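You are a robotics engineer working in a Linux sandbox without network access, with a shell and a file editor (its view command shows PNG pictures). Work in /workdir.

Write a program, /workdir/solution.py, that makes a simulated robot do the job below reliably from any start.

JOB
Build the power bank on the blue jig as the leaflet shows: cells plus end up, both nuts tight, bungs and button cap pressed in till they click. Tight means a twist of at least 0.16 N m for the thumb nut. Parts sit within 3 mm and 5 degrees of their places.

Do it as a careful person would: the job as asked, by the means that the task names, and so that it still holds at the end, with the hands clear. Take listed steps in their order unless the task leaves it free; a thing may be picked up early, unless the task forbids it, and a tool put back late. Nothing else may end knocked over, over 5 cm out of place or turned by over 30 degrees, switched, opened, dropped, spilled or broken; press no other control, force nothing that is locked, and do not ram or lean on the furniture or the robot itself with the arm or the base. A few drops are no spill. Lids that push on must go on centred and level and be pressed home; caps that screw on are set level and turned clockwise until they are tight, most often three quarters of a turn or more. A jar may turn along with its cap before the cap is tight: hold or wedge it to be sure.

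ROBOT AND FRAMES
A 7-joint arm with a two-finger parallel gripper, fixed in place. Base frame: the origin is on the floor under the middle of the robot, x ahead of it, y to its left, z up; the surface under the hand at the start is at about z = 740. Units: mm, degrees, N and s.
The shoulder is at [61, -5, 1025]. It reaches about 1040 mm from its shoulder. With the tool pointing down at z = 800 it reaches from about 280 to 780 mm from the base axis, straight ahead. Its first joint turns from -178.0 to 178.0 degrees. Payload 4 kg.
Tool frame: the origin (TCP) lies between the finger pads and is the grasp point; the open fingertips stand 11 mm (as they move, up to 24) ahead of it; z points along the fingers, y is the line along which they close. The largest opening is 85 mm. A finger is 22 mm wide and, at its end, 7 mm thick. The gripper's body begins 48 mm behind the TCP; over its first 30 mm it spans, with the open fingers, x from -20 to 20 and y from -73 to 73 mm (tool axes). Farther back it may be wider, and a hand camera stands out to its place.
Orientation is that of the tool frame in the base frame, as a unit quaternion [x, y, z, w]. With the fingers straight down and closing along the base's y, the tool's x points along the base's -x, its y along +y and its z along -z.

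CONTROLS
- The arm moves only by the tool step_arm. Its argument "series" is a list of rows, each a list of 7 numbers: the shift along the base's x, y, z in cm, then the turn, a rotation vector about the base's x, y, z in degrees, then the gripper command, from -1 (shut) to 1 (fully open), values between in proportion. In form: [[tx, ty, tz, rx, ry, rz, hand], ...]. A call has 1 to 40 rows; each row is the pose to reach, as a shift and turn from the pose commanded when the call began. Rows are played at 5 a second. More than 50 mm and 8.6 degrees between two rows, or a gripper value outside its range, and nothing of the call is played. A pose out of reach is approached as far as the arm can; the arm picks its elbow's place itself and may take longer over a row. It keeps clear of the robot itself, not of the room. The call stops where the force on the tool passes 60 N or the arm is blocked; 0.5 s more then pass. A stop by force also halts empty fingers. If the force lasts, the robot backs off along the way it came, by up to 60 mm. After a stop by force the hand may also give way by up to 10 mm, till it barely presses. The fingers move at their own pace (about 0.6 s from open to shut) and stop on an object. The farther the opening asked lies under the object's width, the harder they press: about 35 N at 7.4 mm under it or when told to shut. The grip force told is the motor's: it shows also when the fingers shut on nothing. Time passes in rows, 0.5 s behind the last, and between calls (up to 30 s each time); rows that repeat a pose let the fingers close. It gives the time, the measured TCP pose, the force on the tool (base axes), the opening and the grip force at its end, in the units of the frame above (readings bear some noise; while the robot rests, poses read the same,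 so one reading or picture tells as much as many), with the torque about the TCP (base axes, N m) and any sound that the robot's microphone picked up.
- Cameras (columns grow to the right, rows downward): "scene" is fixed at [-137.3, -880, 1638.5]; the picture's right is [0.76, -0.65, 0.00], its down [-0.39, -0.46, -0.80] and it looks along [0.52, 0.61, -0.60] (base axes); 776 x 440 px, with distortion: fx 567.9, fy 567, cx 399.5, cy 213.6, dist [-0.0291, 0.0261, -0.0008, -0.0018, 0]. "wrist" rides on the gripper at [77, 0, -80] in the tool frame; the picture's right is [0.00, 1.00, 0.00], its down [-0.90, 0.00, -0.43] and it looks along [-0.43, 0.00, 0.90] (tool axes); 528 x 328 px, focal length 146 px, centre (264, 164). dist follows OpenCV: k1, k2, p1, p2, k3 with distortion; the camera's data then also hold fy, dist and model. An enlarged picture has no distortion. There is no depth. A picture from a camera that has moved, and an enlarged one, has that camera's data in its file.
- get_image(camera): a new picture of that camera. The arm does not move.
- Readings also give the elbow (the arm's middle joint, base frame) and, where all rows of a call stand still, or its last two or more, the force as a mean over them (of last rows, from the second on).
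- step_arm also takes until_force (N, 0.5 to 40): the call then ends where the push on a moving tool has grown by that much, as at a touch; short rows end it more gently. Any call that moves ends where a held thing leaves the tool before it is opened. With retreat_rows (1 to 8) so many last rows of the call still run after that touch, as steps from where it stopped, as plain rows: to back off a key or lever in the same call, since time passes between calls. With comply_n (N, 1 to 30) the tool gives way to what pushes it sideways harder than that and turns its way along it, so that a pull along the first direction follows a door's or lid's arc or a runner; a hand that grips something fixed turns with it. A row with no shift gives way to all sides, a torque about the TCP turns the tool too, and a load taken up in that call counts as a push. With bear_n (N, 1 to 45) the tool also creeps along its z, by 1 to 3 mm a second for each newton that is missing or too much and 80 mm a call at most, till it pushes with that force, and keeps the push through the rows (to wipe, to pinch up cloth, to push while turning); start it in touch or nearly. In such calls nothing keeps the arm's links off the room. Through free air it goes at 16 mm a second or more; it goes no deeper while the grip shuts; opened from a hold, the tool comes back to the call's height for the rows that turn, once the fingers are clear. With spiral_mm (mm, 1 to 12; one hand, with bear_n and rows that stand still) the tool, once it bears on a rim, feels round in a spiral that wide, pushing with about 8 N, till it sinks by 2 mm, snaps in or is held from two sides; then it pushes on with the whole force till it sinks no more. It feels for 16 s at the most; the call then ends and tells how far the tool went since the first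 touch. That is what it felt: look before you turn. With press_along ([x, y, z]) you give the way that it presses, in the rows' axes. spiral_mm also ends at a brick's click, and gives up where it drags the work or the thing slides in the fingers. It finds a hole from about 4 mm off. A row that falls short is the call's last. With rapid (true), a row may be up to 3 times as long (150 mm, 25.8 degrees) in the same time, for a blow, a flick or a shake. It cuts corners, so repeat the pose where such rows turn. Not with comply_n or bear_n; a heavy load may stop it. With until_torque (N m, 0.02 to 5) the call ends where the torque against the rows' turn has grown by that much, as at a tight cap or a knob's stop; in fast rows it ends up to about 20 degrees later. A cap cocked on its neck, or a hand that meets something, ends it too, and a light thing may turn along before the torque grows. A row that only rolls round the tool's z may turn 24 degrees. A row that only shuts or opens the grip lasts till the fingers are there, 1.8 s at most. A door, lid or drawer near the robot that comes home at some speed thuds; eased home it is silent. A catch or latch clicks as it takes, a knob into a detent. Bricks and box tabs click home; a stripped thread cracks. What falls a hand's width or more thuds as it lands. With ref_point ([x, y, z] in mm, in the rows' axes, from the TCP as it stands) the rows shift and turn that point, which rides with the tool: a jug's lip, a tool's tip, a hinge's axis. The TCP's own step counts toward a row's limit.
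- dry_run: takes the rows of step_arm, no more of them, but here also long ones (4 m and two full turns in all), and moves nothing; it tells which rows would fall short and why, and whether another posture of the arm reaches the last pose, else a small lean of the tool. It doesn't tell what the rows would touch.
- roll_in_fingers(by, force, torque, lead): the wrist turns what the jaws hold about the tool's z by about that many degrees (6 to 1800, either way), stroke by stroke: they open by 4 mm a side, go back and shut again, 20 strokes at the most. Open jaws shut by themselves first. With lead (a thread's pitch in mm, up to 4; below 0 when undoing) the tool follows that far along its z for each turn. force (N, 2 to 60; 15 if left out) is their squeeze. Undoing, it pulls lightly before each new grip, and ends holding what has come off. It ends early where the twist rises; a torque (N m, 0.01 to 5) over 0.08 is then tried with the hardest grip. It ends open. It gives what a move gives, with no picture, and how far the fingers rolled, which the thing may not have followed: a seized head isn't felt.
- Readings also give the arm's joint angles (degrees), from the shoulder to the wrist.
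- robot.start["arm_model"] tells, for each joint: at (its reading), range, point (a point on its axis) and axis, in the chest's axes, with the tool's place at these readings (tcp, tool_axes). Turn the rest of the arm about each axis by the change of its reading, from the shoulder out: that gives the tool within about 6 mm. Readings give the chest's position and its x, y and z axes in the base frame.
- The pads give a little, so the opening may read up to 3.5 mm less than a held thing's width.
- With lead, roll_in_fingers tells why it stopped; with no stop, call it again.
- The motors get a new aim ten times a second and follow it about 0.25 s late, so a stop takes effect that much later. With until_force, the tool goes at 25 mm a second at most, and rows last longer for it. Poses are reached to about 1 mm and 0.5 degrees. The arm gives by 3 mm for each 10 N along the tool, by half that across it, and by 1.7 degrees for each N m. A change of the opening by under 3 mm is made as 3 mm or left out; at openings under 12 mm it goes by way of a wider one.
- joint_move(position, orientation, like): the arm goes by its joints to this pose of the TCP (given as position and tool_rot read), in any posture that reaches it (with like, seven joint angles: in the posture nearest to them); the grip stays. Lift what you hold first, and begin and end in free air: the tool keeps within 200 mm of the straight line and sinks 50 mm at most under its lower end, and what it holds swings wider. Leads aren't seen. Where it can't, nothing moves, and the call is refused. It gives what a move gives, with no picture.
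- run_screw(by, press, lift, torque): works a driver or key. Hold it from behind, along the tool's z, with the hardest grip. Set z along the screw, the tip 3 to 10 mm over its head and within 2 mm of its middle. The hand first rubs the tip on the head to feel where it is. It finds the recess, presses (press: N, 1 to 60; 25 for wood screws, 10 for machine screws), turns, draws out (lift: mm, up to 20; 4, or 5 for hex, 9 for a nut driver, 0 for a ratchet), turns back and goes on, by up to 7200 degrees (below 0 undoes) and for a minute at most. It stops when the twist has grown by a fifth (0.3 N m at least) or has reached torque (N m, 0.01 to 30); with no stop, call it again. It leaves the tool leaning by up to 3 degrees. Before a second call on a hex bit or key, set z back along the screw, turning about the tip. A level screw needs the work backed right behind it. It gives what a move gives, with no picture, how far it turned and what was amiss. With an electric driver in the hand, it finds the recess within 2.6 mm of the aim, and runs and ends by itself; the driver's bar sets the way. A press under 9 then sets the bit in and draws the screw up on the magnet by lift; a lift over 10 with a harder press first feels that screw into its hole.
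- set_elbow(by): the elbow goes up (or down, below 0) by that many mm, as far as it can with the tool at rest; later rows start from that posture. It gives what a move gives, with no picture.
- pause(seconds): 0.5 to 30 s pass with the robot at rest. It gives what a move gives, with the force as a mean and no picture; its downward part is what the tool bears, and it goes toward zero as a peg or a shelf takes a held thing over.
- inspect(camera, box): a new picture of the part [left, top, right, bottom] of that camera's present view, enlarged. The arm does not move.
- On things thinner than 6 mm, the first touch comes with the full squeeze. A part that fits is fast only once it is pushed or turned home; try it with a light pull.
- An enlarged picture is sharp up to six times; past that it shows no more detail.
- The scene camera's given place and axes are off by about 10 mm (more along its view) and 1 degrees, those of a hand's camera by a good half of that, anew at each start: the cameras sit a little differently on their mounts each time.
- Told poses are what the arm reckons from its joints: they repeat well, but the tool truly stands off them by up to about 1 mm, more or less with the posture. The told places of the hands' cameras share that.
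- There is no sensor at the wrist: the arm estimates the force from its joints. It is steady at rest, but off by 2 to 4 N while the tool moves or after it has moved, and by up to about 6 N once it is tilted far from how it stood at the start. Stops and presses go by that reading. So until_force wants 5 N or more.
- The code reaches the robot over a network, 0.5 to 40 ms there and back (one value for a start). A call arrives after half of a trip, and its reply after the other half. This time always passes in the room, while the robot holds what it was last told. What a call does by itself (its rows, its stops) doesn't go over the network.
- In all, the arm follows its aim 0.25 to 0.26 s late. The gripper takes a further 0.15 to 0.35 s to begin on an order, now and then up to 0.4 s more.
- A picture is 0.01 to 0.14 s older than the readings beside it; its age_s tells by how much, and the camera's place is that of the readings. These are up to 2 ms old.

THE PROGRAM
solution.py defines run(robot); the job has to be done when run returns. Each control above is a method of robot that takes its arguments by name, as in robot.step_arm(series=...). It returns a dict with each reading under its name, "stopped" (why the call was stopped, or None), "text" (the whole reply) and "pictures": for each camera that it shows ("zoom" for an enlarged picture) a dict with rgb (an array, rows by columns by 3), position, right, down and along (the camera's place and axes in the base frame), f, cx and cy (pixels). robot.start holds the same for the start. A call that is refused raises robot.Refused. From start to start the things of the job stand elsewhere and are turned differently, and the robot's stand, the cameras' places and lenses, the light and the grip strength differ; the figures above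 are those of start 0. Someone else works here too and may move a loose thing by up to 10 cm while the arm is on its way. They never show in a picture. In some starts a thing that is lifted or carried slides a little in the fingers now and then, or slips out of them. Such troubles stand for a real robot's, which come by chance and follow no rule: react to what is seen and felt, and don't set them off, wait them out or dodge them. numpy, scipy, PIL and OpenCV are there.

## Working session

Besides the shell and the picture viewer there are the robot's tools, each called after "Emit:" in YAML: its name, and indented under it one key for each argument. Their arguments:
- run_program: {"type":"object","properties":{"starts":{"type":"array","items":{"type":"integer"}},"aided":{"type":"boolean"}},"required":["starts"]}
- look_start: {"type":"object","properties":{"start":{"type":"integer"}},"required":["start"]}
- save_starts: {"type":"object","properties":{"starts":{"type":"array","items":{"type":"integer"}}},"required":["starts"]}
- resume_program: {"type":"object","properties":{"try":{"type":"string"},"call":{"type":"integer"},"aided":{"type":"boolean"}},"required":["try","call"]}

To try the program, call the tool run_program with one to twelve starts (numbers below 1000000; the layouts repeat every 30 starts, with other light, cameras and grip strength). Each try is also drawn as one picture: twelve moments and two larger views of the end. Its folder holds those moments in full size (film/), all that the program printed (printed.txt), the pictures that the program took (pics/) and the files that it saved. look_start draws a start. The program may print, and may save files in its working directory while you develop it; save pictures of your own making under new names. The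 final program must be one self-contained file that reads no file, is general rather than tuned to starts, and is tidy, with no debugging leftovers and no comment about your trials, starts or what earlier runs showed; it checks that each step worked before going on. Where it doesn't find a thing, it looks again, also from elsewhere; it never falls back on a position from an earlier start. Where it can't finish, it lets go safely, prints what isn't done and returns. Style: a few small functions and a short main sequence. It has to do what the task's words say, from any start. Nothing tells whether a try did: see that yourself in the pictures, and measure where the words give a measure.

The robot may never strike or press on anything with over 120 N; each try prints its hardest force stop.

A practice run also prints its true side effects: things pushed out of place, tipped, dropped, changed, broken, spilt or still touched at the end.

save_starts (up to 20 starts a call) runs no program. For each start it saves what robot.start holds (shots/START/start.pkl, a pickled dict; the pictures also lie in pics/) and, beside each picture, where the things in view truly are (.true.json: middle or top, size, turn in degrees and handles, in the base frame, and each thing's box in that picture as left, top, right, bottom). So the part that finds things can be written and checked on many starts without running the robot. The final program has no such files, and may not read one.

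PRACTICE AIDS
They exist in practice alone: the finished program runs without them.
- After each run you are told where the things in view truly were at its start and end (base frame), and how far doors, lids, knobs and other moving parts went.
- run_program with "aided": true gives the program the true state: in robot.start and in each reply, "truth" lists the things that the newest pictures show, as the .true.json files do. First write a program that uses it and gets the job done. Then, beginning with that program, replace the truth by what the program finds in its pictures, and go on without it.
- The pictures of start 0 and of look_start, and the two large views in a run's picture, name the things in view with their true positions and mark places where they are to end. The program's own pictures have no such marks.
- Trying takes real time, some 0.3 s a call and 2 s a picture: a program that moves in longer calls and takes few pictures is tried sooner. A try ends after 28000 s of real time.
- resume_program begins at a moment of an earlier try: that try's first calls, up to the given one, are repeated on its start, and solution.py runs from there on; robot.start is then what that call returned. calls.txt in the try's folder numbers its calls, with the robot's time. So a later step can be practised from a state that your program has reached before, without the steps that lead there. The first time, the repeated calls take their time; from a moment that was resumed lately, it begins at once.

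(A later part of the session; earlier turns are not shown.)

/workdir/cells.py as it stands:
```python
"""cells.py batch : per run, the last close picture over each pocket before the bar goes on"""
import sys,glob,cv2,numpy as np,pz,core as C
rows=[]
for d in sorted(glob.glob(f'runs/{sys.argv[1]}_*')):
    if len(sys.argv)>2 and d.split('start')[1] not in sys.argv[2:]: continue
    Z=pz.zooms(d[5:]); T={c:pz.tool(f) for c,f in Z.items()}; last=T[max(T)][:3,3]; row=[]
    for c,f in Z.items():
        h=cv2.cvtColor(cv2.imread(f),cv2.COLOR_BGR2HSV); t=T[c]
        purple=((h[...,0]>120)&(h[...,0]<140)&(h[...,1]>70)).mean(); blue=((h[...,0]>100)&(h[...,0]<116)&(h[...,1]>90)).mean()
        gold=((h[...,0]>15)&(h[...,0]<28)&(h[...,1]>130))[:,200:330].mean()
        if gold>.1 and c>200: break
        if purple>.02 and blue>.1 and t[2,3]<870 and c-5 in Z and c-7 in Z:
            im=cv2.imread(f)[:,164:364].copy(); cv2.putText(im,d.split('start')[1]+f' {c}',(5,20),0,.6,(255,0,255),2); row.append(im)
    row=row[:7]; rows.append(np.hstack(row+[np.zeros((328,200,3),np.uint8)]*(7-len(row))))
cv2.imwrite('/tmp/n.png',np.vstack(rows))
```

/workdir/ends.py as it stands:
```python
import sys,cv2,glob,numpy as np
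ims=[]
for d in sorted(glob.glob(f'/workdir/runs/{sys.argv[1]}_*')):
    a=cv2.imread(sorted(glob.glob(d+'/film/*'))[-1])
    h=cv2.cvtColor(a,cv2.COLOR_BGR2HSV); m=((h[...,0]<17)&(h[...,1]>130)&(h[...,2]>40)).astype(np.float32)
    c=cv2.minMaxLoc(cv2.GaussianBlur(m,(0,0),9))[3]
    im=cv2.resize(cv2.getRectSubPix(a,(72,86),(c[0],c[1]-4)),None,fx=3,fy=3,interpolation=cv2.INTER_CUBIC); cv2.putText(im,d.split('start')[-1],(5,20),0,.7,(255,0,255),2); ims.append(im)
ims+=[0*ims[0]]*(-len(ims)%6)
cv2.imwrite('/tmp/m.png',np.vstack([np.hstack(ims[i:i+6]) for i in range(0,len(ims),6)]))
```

View /tmp/m.png

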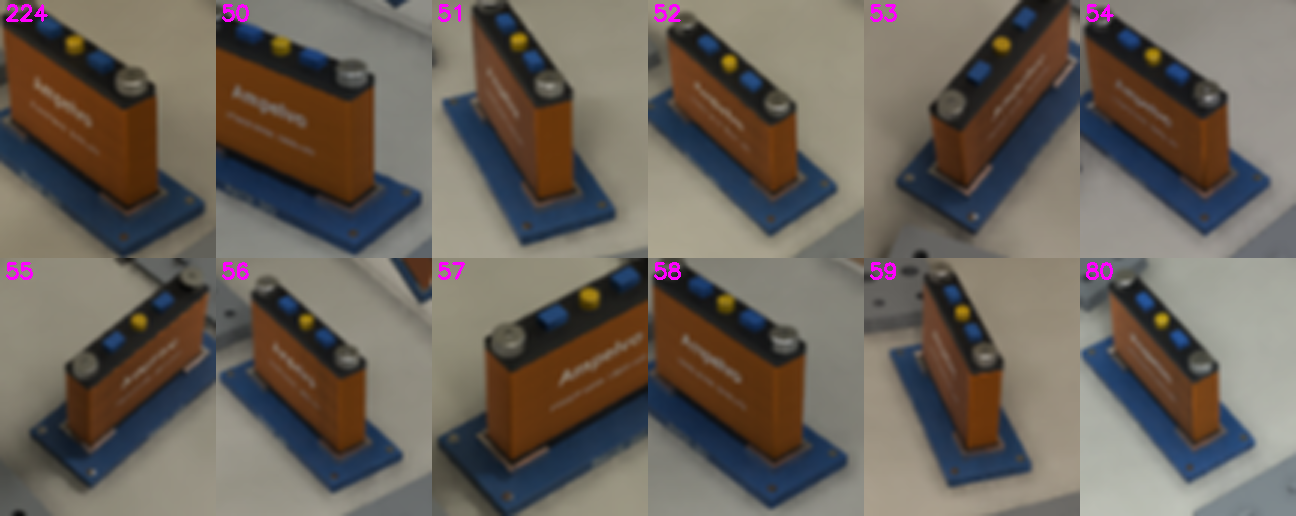

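View /tmp/n.png

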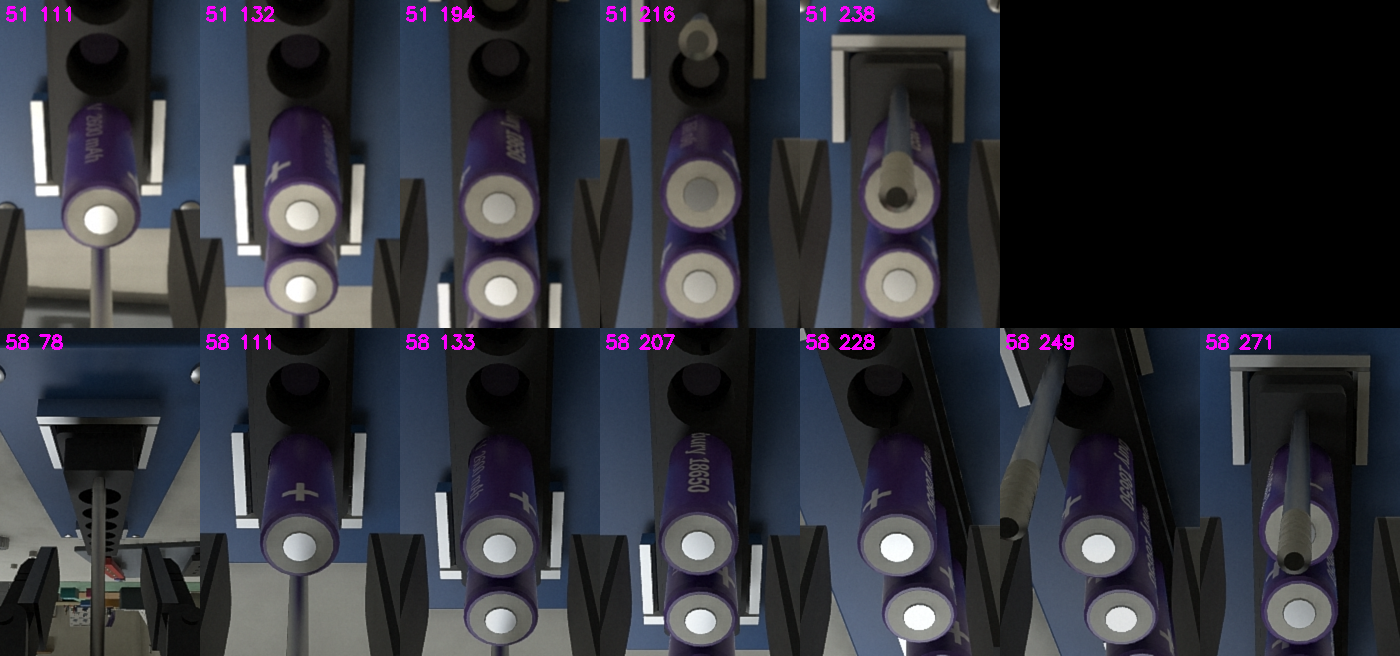

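Emit:
run_program:
  starts: [240,242,243,244,245,246,247,248,251,253,255,256]

```text
start 240: the program ran to its end; ended at 2016 s after 917 calls; force stops 0; side effects: none; picture: runs/035_start240/film.png
truly, at the start (base frame, mm): cell cradle middle [664.0, 197.0, 800.0], turned 82.0 degrees; round cell middle [382.0, 340.0, 772.0], turned -86.0 degrees; round cell middle [500.0, 301.0, 780.0], turned -44.0 degrees; round cell middle [415.0, 104.0, 772.0], turned -63.0 degrees; round cell middle [707.0, 442.0, 772.0], turned 127.0 degrees; round cell middle [611.0, 250.0, 772.0], turned 109.0 degrees; round cell middle [648.0, 33.0, 772.0], turned 83.0 degrees; brass pillar middle [681.0, 88.0, 763.0], turned -151.0 degrees; nylon spacer middle [453.0, -226.0, 744.0], turned 102.0 degrees; brass pillar middle [550.0, 344.0, 771.0], turned 15.0 degrees; nylon spacer middle [473.0, -243.0, 746.0], turned -87.0 degrees; contact bar middle [523.0, -220.0, 760.0], turned -90.0 degrees; booster board middle [588.0, -220.0, 762.0], turned -90.0 degrees; case sleeve middle [755.0, 313.0, 785.0], turned -90.0 degrees; port lid middle [653.0, -220.0, 760.0], turned -90.0 degrees; thumb nut middle [750.0, -232.0, 746.0], turned 7.0 degrees
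truly, at the end (base frame, mm): cell cradle middle [546.0, 5.0, 812.0], turned 90.0 degrees; case sleeve middle [547.0, 5.0, 807.0], turned -90.0 degrees; port lid middle [547.0, 5.0, 857.0], turned 90.0 degrees; thumb nut middle [547.0, -64.0, 867.0], turned -71.0 degrees; thumb nut middle [547.0, 74.0, 867.0], turned -33.0 degrees; dust bung middle [547.0, -27.0, 862.0], turned 90.0 degrees; dust bung middle [547.0, 37.0, 862.0], turned -90.0 degrees; button cap middle [547.0, 5.0, 862.0], turned -120.0 degrees; cell stand middle [523.0, 274.0, 751.0], turned -94.0 degrees; leaflet middle [891.0, 6.0, 873.0], turned -92.0 degrees; kit board middle [591.0, -285.0, 749.0], turned -90.0 degrees
cell: stopped in row 10: the held thing left the tool; trying again
cell: stopped in row 4: the held thing left the tool; trying again
cell: the cell has moved; trying again
pillar: stopped in row 15: the held thing left the tool; trying again
sleeve: stopped in row 4: the held thing left the tool; trying again
bung: stopped in row 14: the held thing left the tool; trying again
The power bank is built.

start 242: the program ran to its end; ended at 1808 s after 779 calls; force stops 0; side effects: none; picture: runs/035_start242/film.png
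truly, at the start (base frame, mm): cell cradle middle [565.0, 562.0, 800.0], turned -24.0 degrees; round cell middle [410.0, 442.0, 772.0], turned 140.0 degrees; round cell middle [511.0, 380.0, 780.0], turned -40.0 degrees; round cell middle [328.0, 186.0, 772.0], turned 6.0 degrees; round cell middle [561.0, 430.0, 780.0], turned 60.0 degrees; round cell middle [561.0, 380.0, 780.0], turned 110.0 degrees; round cell middle [742.0, 184.0, 772.0], turned -113.0 degrees; brass pillar middle [664.0, 51.0, 763.0], turned 77.0 degrees; nylon spacer middle [472.0, -276.0, 746.0], turned 96.0 degrees; nylon spacer middle [751.0, -352.0, 744.0], turned -160.0 degrees; contact bar middle [523.0, -120.0, 760.0], turned -90.0 degrees; booster board middle [588.0, -120.0, 762.0], turned -90.0 degrees; case sleeve middle [698.0, 391.0, 785.0], turned -99.0 degrees; port lid middle [653.0, -120.0, 760.0], turned -90.0 degrees; thumb nut middle [440.0, -18.0, 746.0], turned 83.0 degrees; thumb nut middle [702.0, -307.0, 751.0], turned 158.0 degrees
truly, at the end (base frame, mm): cell cradle middle [546.0, 105.0, 812.0], turned 90.0 degrees; case sleeve middle [546.0, 105.0, 807.0], turned -90.0 degrees; port lid middle [547.0, 105.0, 857.0], turned 90.0 degrees; thumb nut middle [546.0, 36.0, 867.0], turned 70.0 degrees; thumb nut middle [546.0, 174.0, 867.0], turned -170.0 degrees; dust bung middle [547.0, 137.0, 862.0], turned 90.0 degrees; dust bung middle [547.0, 73.0, 862.0], turned -90.0 degrees; button cap middle [547.0, 105.0, 862.0], turned 45.0 degrees; cell stand middle [536.0, 355.0, 751.0], turned -90.0 degrees; leaflet middle [879.0, -9.0, 873.0], turned -92.0 degrees; kit board middle [591.0, -185.0, 749.0], turned -90.0 degrees
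The power bank is built.

start 243: the program ran to its end; ended at 1682 s after 739 calls; force stops 0; side effects: none; picture: runs/035_start243/film.png
truly, at the start (base frame, mm): cell cradle middle [667.0, 333.0, 800.0], turned -91.0 degrees; round cell middle [316.0, 323.0, 772.0], turned 70.0 degrees; round cell middle [469.0, 432.0, 772.0], turned -148.0 degrees; round cell middle [412.0, 244.0, 772.0], turned -54.0 degrees; round cell middle [427.0, 397.0, 772.0], turned -92.0 degrees; round cell middle [569.0, 360.0, 780.0], turned 116.0 degrees; round cell middle [638.0, 183.0, 772.0], turned -113.0 degrees; brass pillar middle [421.0, 44.0, 763.0], turned 81.0 degrees; nylon spacer middle [420.0, -304.0, 744.0], turned -118.0 degrees; brass pillar middle [437.0, 158.0, 763.0], turned 63.0 degrees; nylon spacer middle [434.0, -342.0, 744.0], turned -89.0 degrees; contact bar middle [523.0, -120.0, 760.0], turned -90.0 degrees; booster board middle [588.0, -120.0, 762.0], turned -90.0 degrees; case sleeve middle [700.0, 479.0, 785.0], turned 8.0 degrees; port lid middle [653.0, -120.0, 760.0], turned -90.0 degrees; thumb nut middle [616.0, -362.0, 746.0], turned -1.0 degrees
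truly, at the end (base frame, mm): cell cradle middle [547.0, 105.0, 812.0], turned 90.0 degrees; case sleeve middle [547.0, 106.0, 807.0], turned 90.0 degrees; port lid middle [547.0, 106.0, 857.0], turned 90.0 degrees; thumb nut middle [547.0, 36.0, 867.0], turned 33.0 degrees; thumb nut middle [547.0, 174.0, 867.0], turned 107.0 degrees; dust bung middle [547.0, 138.0, 862.0], turned 90.0 degrees; dust bung middle [547.0, 74.0, 862.0], turned 90.0 degrees; button cap middle [547.0, 106.0, 862.0], turned 91.0 degrees; cell stand middle [547.0, 332.0, 751.0], turned -84.0 degrees; leaflet middle [886.0, 61.0, 873.0], turned -91.0 degrees; kit board middle [591.0, -185.0, 749.0], turned -90.0 degrees
cell: stopped in row 12: the held thing left the tool; trying again
board: stopped in row 13: the held thing left the tool; trying again
bung: stopped in row 4: the held thing left the tool; trying again
The power bank is built.

start 244: the program ran to its end; ended at 1420 s after 605 calls; force stops 0; side effects: none; picture: runs/035_start244/film.png
truly, at the start (base frame, mm): cell cradle middle [428.0, 481.0, 800.0], turned 93.0 degrees; round cell middle [417.0, 328.0, 772.0], turned -154.0 degrees; round cell middle [450.0, 279.0, 772.0], turned 113.0 degrees; round cell middle [390.0, 48.0, 772.0], turned -147.0 degrees; round cell middle [566.0, 448.0, 772.0], turned 54.0 degrees; round cell middle [610.0, 268.0, 772.0], turned 37.0 degrees; round cell middle [656.0, 67.0, 772.0], turned -82.0 degrees; brass pillar middle [451.0, 84.0, 763.0], turned -166.0 degrees; nylon spacer middle [400.0, -288.0, 744.0], turned -28.0 degrees; brass pillar middle [635.0, 16.0, 763.0], turned -38.0 degrees; nylon spacer middle [495.0, -274.0, 752.0], turned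 -114.0 degrees; contact bar middle [523.0, -169.0, 760.0], turned -90.0 degrees; booster board middle [588.0, -170.0, 762.0], turned -90.0 degrees; case sleeve middle [678.0, 300.0, 785.0], turned 85.0 degrees; port lid middle [653.0, -170.0, 760.0], turned -90.0 degrees; thumb nut middle [752.0, -177.0, 746.0], turned -122.0 degrees
truly, at the end (base frame, mm): cell cradle middle [547.0, 55.0, 812.0], turned 90.0 degrees; case sleeve middle [547.0, 55.0, 807.0], turned 90.0 degrees; port lid middle [547.0, 55.0, 857.0], turned 90.0 degrees; thumb nut middle [547.0, 124.0, 867.0], turned -120.0 degrees; thumb nut middle [547.0, -14.0, 867.0], turned -134.0 degrees; dust bung middle [547.0, 87.0, 862.0], turned 90.0 degrees; dust bung middle [547.0, 23.0, 862.0], turned 88.0 degrees; button cap middle [547.0, 55.0, 862.0], turned -11.0 degrees; cell stand middle [536.0, 305.0, 751.0], turned -90.0 degrees; leaflet middle [897.0, 47.0, 873.0], turned -86.0 degrees; kit board middle [591.0, -235.0, 749.0], turned -90.0 degrees
The power bank is built.

start 245: the program ran to its end; ended at 1454 s after 633 calls; force stops 0; side effects: none; picture: runs/035_start245/film.png
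truly, at the start (base frame, mm): cell cradle middle [664.0, 209.0, 800.0], turned -28.0 degrees; round cell middle [556.0, 402.0, 772.0], turned 49.0 degrees; round cell middle [430.0, 268.0, 780.0], turned -49.0 degrees; round cell middle [422.0, 219.0, 780.0], turned 1.0 degrees; round cell middle [678.0, 422.0, 772.0], turned 144.0 degrees; round cell middle [479.0, 260.0, 780.0], turned 101.0 degrees; round cell middle [715.0, -12.0, 772.0], turned -114.0 degrees; brass pillar middle [408.0, 384.0, 763.0], turned -166.0 degrees; nylon spacer middle [625.0, -358.0, 752.0], turned -33.0 degrees; brass pillar middle [566.0, 367.0, 763.0], turned -171.0 degrees; contact bar middle [528.0, -208.0, 760.0], turned -89.0 degrees; booster board middle [593.0, -207.0, 762.0], turned -89.0 degrees; case sleeve middle [828.0, 360.0, 785.0], turned -131.0 degrees; port lid middle [658.0, -207.0, 760.0], turned -89.0 degrees; thumb nut middle [636.0, -63.0, 746.0], turned 52.0 degrees; thumb nut middle [699.0, -318.0, 754.0], turned -56.0 degrees
truly, at the end (base frame, mm): cell cradle middle [546.0, 5.0, 812.0], turned 90.0 degrees; case sleeve middle [547.0, 5.0, 807.0], turned -90.0 degrees; port lid middle [547.0, 5.0, 857.0], turned 90.0 degrees; thumb nut middle [546.0, -64.0, 867.0], turned 26.0 degrees; thumb nut middle [546.0, 74.0, 867.0], turned -32.0 degrees; dust bung middle [547.0, 37.0, 862.0], turned 90.0 degrees; dust bung middle [547.0, -27.0, 862.0], turned 89.0 degrees; button cap middle [547.0, 5.0, 862.0], turned 121.0 degrees; cell stand middle [451.0, 240.0, 751.0], turned -99.0 degrees; leaflet middle [896.0, -79.0, 873.0], turned -89.0 degrees; kit board middle [597.0, -272.0, 749.0], turned -89.0 degrees
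The power bank is built.

start 246: the program ran to its end; ended at 1446 s after 627 calls; force stops 0; side effects: none; picture: runs/035_start246/film.png
truly, at the start (base frame, mm): cell cradle middle [684.0, 199.0, 800.0], turned -174.0 degrees; round cell middle [378.0, 441.0, 772.0], turned 87.0 degrees; round cell middle [353.0, 252.0, 772.0], turned 41.0 degrees; round cell middle [421.0, 330.0, 772.0], turned -102.0 degrees; round cell middle [699.0, 530.0, 772.0], turned -56.0 degrees; round cell middle [466.0, 322.0, 772.0], turned 89.0 degrees; round cell middle [682.0, 109.0, 772.0], turned 180.0 degrees; brass pillar middle [422.0, 166.0, 763.0], turned -92.0 degrees; nylon spacer middle [482.0, -147.0, 744.0], turned 51.0 degrees; brass pillar middle [805.0, 463.0, 763.0], turned -44.0 degrees; contact bar middle [557.0, -146.0, 760.0], turned -94.0 degrees; booster board middle [622.0, -150.0, 762.0], turned -94.0 degrees; case sleeve middle [640.0, 376.0, 785.0], turned -109.0 degrees; port lid middle [687.0, -154.0, 760.0], turned -94.0 degrees; thumb nut middle [412.0, -89.0, 746.0], turned -111.0 degrees; thumb nut middle [624.0, 19.0, 746.0], turned -20.0 degrees
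truly, at the end (base frame, mm): cell cradle middle [546.0, 105.0, 812.0], turned -90.0 degrees; case sleeve middle [545.0, 105.0, 807.0], turned -90.0 degrees; port lid middle [546.0, 105.0, 857.0], turned 90.0 degrees; thumb nut middle [546.0, 36.0, 867.0], turned -134.0 degrees; thumb nut middle [545.0, 174.0, 867.0], turned -26.0 degrees; dust bung middle [546.0, 137.0, 862.0], turned -90.0 degrees; dust bung middle [547.0, 73.0, 862.0], turned 90.0 degrees; button cap middle [546.0, 105.0, 862.0], turned 103.0 degrees; cell stand middle [536.0, 355.0, 751.0], turned -90.0 degrees; leaflet middle [882.0, 153.0, 873.0], turned -88.0 degrees
The power bank is built.

start 247: the program ran to its end; ended at 1526 s after 674 calls; force stops 0; side effects: none; picture: runs/035_start247/film.png
truly, at the start (base frame, mm): cell cradle middle [682.0, 270.0, 800.0], turned 12.0 degrees; round cell middle [345.0, 395.0, 772.0], turned 119.0 degrees; round cell middle [350.0, 265.0, 772.0], turned 52.0 degrees; round cell middle [469.0, 218.0, 772.0], turned -136.0 degrees; round cell middle [622.0, 438.0, 772.0], turned -109.0 degrees; round cell middle [631.0, 351.0, 772.0], turned -10.0 degrees; round cell middle [715.0, 83.0, 772.0], turned -161.0 degrees; brass pillar middle [376.0, 327.0, 763.0], turned -129.0 degrees; nylon spacer middle [364.0, -83.0, 746.0], turned 105.0 degrees; brass pillar middle [667.0, 21.0, 763.0], turned -160.0 degrees; contact bar middle [432.0, -150.0, 760.0], turned -76.0 degrees; booster board middle [495.0, -135.0, 762.0], turned -76.0 degrees; case sleeve middle [723.0, 412.0, 785.0], turned -106.0 degrees; port lid middle [558.0, -119.0, 760.0], turned -76.0 degrees; thumb nut middle [690.0, -187.0, 746.0], turned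 -100.0 degrees; thumb nut middle [847.0, -264.0, 746.0], turned -17.0 degrees
truly, at the end (base frame, mm): cell cradle middle [547.0, 105.0, 812.0], turned 90.0 degrees; case sleeve middle [547.0, 106.0, 807.0], turned -90.0 degrees; port lid middle [547.0, 105.0, 857.0], turned 90.0 degrees; thumb nut middle [547.0, 36.0, 867.0], turned -102.0 degrees; thumb nut middle [547.0, 174.0, 867.0], turned -60.0 degrees; dust bung middle [547.0, 73.0, 862.0], turned 90.0 degrees; dust bung middle [547.0, 138.0, 862.0], turned -90.0 degrees; button cap middle [547.0, 105.0, 862.0], turned -120.0 degrees; cell stand middle [536.0, 355.0, 751.0], turned -90.0 degrees; leaflet middle [905.0, 56.0, 873.0], turned -91.0 degrees; kit board middle [513.0, -197.0, 749.0], turned -76.0 degrees
The power bank is built.

start 248: the program ran to its end; ended at 1555 s after 676 calls; force stops 0; side effects: none; picture: runs/035_start248/film.png
truly, at the start (base frame, mm): cell cradle middle [666.0, 458.0, 800.0], turned -73.0 degrees; round cell middle [383.0, 439.0, 772.0], turned 170.0 degrees; round cell middle [316.0, 422.0, 772.0], turned -49.0 degrees; round cell middle [511.0, 430.0, 780.0], turned 10.0 degrees; round cell middle [430.0, 597.0, 772.0], turned 63.0 degrees; round cell middle [596.0, 479.0, 772.0], turned -21.0 degrees; round cell middle [682.0, 304.0, 772.0], turned -5.0 degrees; brass pillar middle [385.0, 177.0, 763.0], turned 163.0 degrees; nylon spacer middle [345.0, 1.0, 744.0], turned -173.0 degrees; brass pillar middle [439.0, 476.0, 763.0], turned 38.0 degrees; nylon spacer middle [392.0, -201.0, 744.0], turned -18.0 degrees; contact bar middle [523.0, -20.0, 760.0], turned -90.0 degrees; booster board middle [588.0, -20.0,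 762.0], turned -90.0 degrees; case sleeve middle [802.0, 568.0, 785.0], turned 39.0 degrees; port lid middle [653.0, -20.0, 760.0], turned -90.0 degrees; thumb nut middle [625.0, 255.0, 746.0], turned -158.0 degrees
truly, at the end (base frame, mm): cell cradle middle [547.0, 205.0, 812.0], turned 90.0 degrees; case sleeve middle [547.0, 206.0, 807.0], turned 90.0 degrees; port lid middle [547.0, 206.0, 857.0], turned 90.0 degrees; thumb nut middle [547.0, 136.0, 867.0], turned 168.0 degrees; thumb nut middle [547.0, 274.0, 867.0], turned -65.0 degrees; dust bung middle [546.0, 174.0, 862.0], turned 90.0 degrees; dust bung middle [547.0, 238.0, 862.0], turned 90.0 degrees; button cap middle [547.0, 206.0, 862.0], turned -164.0 degrees; cell stand middle [536.0, 455.0, 751.0], turned -90.0 degrees; leaflet middle [848.0, 203.0, 873.0], turned -86.0 degrees; kit board middle [591.0, -85.0, 749.0], turned -90.0 degrees
spacer: the spacer has moved; trying again
The power bank is built.

start 251: the program ran to its end; ended at 1576 s after 697 calls; force stops 0; side effects: none; picture: runs/035_start251/film.png
truly, at the start (base frame, mm): cell cradle middle [344.0, 346.0, 800.0], turned 60.0 degrees; round cell middle [630.0, 493.0, 772.0], turned -82.0 degrees; round cell middle [511.0, 480.0, 780.0], turned -40.0 degrees; round cell middle [457.0, 250.0, 772.0], turned 25.0 degrees; round cell middle [535.0, 625.0, 772.0], turned -152.0 degrees; round cell middle [561.0, 480.0, 780.0], turned 110.0 degrees; round cell middle [688.0, 225.0, 772.0], turned -61.0 degrees; brass pillar middle [418.0, 184.0, 763.0], turned -162.0 degrees; nylon spacer middle [730.0, -80.0, 744.0], turned 79.0 degrees; brass pillar middle [461.0, 328.0, 763.0], turned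 115.0 degrees; nylon spacer middle [742.0, -282.0, 744.0], turned 30.0 degrees; contact bar middle [523.0, -20.0, 760.0], turned -90.0 degrees; booster board middle [588.0, -20.0, 762.0], turned -90.0 degrees; case sleeve middle [695.0, 533.0, 785.0], turned 98.0 degrees; port lid middle [653.0, -20.0, 760.0], turned -90.0 degrees; thumb nut middle [775.0, -51.0, 746.0], turned -77.0 degrees
truly, at the end (base frame, mm): cell cradle middle [547.0, 205.0, 812.0], turned 90.0 degrees; case sleeve middle [547.0, 205.0, 807.0], turned 90.0 degrees; port lid middle [547.0, 206.0, 857.0], turned 90.0 degrees; thumb nut middle [547.0, 274.0, 867.0], turned -152.0 degrees; thumb nut middle [547.0, 136.0, 867.0], turned -57.0 degrees; dust bung middle [547.0, 173.0, 862.0], turned -90.0 degrees; dust bung middle [547.0, 237.0, 862.0], turned -90.0 degrees; button cap middle [547.0, 206.0, 862.0], turned -16.0 degrees; cell stand middle [536.0, 455.0, 751.0], turned -90.0 degrees; leaflet middle [872.0, 200.0, 873.0], turned -86.0 degrees; kit board middle [591.0, -85.0, 749.0], turned -90.0 degrees
The power bank is built.

start 253: the program ran to its end; ended at 1469 s after 641 calls; force stops 0; side effects: none; picture: runs/035_start253/film.png
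truly, at the start (base frame, mm): cell cradle middle [728.0, 218.0, 800.0], turned 56.0 degrees; round cell middle [451.0, 521.0, 772.0], turned 62.0 degrees; round cell middle [383.0, 304.0, 772.0], turned 116.0 degrees; round cell middle [380.0, 254.0, 772.0], turned 123.0 degrees; round cell middle [668.0, 596.0, 772.0], turned -16.0 degrees; round cell middle [561.0, 430.0, 780.0], turned 110.0 degrees; round cell middle [638.0, 295.0, 772.0], turned 11.0 degrees; brass pillar middle [485.0, 73.0, 763.0], turned 10.0 degrees; nylon spacer middle [444.0, -231.0, 744.0], turned -176.0 degrees; brass pillar middle [646.0, 439.0, 763.0], turned 53.0 degrees; nylon spacer middle [407.0, 31.0, 744.0], turned 138.0 degrees; contact bar middle [558.0, -75.0, 760.0], turned -92.0 degrees; booster board middle [623.0, -78.0, 762.0], turned -92.0 degrees; case sleeve middle [788.0, 509.0, 785.0], turned -151.0 degrees; port lid middle [688.0, -81.0, 760.0], turned -92.0 degrees; thumb nut middle [786.0, -118.0, 746.0], turned -179.0 degrees
truly, at the end (base frame, mm): cell cradle middle [546.0, 155.0, 812.0], turned 90.0 degrees; case sleeve middle [546.0, 155.0, 807.0], turned -90.0 degrees; port lid middle [547.0, 156.0, 857.0], turned 90.0 degrees; thumb nut middle [546.0, 224.0, 867.0], turned 117.0 degrees; thumb nut middle [547.0, 86.0, 867.0], turned -27.0 degrees; dust bung middle [547.0, 188.0, 862.0], turned -90.0 degrees; dust bung middle [547.0, 124.0, 862.0], turned 90.0 degrees; button cap middle [547.0, 156.0, 862.0], turned 91.0 degrees; cell stand middle [536.0, 405.0, 751.0], turned -90.0 degrees; leaflet middle [905.0, 150.0, 873.0], turned -90.0 degrees; kit board middle [623.0, -143.0, 749.0], turned -92.0 degrees
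The power bank is built.

start 255: the program ran to its end; ended at 1966 s after 897 calls; force stops 0; side effects: none; picture: runs/035_start255/film.png
truly, at the start (base frame, mm): cell cradle middle [645.0, 287.0, 800.0], turned 99.0 degrees; round cell middle [548.0, 584.0, 772.0], turned 6.0 degrees; round cell middle [385.0, 348.0, 772.0], turned -135.0 degrees; round cell middle [393.0, 296.0, 772.0], turned -51.0 degrees; round cell middle [721.0, 559.0, 772.0], turned -66.0 degrees; round cell middle [570.0, 422.0, 780.0], turned 109.0 degrees; round cell middle [697.0, 112.0, 772.0], turned -179.0 degrees; brass pillar middle [750.0, 269.0, 763.0], turned -66.0 degrees; nylon spacer middle [344.0, 118.0, 744.0], turned 125.0 degrees; brass pillar middle [378.0, 441.0, 763.0], turned -144.0 degrees; nylon spacer middle [709.0, 53.0, 744.0], turned -31.0 degrees; contact bar middle [523.0, -70.0, 760.0], turned -90.0 degrees; booster board middle [588.0, -70.0, 762.0], turned -90.0 degrees; case sleeve middle [753.0, 481.0, 785.0], turned -166.0 degrees; port lid middle [653.0, -70.0, 760.0], turned -90.0 degrees; thumb nut middle [374.0, -213.0, 746.0], turned -162.0 degrees
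truly, at the end (base frame, mm): cell cradle middle [546.0, 155.0, 812.0], turned 90.0 degrees; case sleeve middle [547.0, 155.0, 807.0], turned 90.0 degrees; port lid middle [547.0, 155.0, 857.0], turned 90.0 degrees; thumb nut middle [547.0, 86.0, 867.0], turned -149.0 degrees; thumb nut middle [547.0, 224.0, 867.0], turned -44.0 degrees; dust bung middle [547.0, 123.0, 862.0], turned -90.0 degrees; dust bung middle [547.0, 187.0, 862.0], turned -90.0 degrees; button cap middle [547.0, 155.0, 862.0], turned 47.0 degrees; cell stand middle [545.0, 397.0, 751.0], turned -91.0 degrees; leaflet middle [921.0, 201.0, 873.0], turned -89.0 degrees; kit board middle [591.0, -135.0, 749.0], turned -90.0 degrees
cell: stopped in row 5: the held thing left the tool; trying again
sleeve: stopped in row 4: the held thing left the tool; trying again
button cap: stopped in row 10: the held thing left the tool; trying again
button cap: stopped in row 10: the held thing left the tool; trying again
bung: stopped in row 10: the held thing left the tool; trying again
The power bank is built.

start 256: the program ran to its end; ended at 1445 s after 619 calls; force stops 0; side effects: none; picture: runs/035_start256/film.png
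truly, at the start (base frame, mm): cell cradle middle [637.0, 93.0, 800.0], turned 106.0 degrees; round cell middle [381.0, 498.0, 772.0], turned 53.0 degrees; round cell middle [366.0, 386.0, 772.0], turned 140.0 degrees; round cell middle [471.0, 282.0, 772.0], turned 8.0 degrees; round cell middle [509.0, 473.0, 772.0], turned -133.0 degrees; round cell middle [601.0, 363.0, 780.0], turned 116.0 degrees; round cell middle [738.0, 130.0, 772.0], turned 56.0 degrees; brass pillar middle [421.0, 389.0, 763.0], turned 69.0 degrees; nylon spacer middle [624.0, -262.0, 752.0], turned -20.0 degrees; brass pillar middle [556.0, 507.0, 763.0], turned 164.0 degrees; nylon spacer middle [287.0, 6.0, 744.0], turned -22.0 degrees; contact bar middle [523.0, -120.0, 760.0], turned -90.0 degrees; booster board middle [588.0, -120.0, 762.0], turned -90.0 degrees; case sleeve middle [719.0, 401.0, 785.0], turned -84.0 degrees; port lid middle [653.0, -120.0, 760.0], turned -90.0 degrees; thumb nut middle [415.0, -260.0, 746.0], turned -80.0 degrees
truly, at the end (base frame, mm): cell cradle middle [546.0, 105.0, 812.0], turned -90.0 degrees; case sleeve middle [546.0, 105.0, 807.0], turned -90.0 degrees; port lid middle [546.0, 105.0, 857.0], turned 90.0 degrees; thumb nut middle [546.0, 36.0, 867.0], turned -74.0 degrees; thumb nut middle [545.0, 174.0, 867.0], turned 138.0 degrees; dust bung middle [546.0, 137.0, 862.0], turned 90.0 degrees; dust bung middle [546.0, 73.0, 862.0], turned 90.0 degrees; button cap middle [546.0, 105.0, 862.0], turned 166.0 degrees; cell stand middle [579.0, 335.0, 751.0], turned -84.0 degrees; leaflet middle [887.0, 50.0, 873.0], turned -95.0 degrees; kit board middle [591.0, -185.0, 749.0], turned -90.0 degrees
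The power bank is built.
```

```bash
cd /workdir; rm -f /tmp/m.png /tmp/n.png; cmp solution.py runs/035_start256/solution.py && cmp solution.py runs/034_start50/solution.py && echo "same file"; echo "bad prints:"; grep -l "No click\|Not done" runs/03[45]_*/printed.txt; echo "built: $(grep -l 'is built' runs/03[45]_*/printed.txt | wc -l)"; cat runs/03[45]_*/printed.txt | grep "trying again" | sed 's/^[a-z ]*: //; s/stopped in row [0-9]*: //; s/the [a-z ]* has/it has/' | sort | uniq -c; echo "runs with slips: $(grep -l 'left the tool\|slipped' runs/03[45]_*/printed.txt | wc -l)"; python ends.py 035; python cells.py 035 240 243 255; grep -n -i "DBG\|truth\|open(\|trial\|start [0-9]" solution.py
```

```text
same file
bad prints:
built: 24
      1 it found no thread, so it is upside down; trying again
      6 it has moved; trying again
      1 it has slipped in the fingers; trying again
     18 the held thing left the tool; trying again
runs with slips: 6
```

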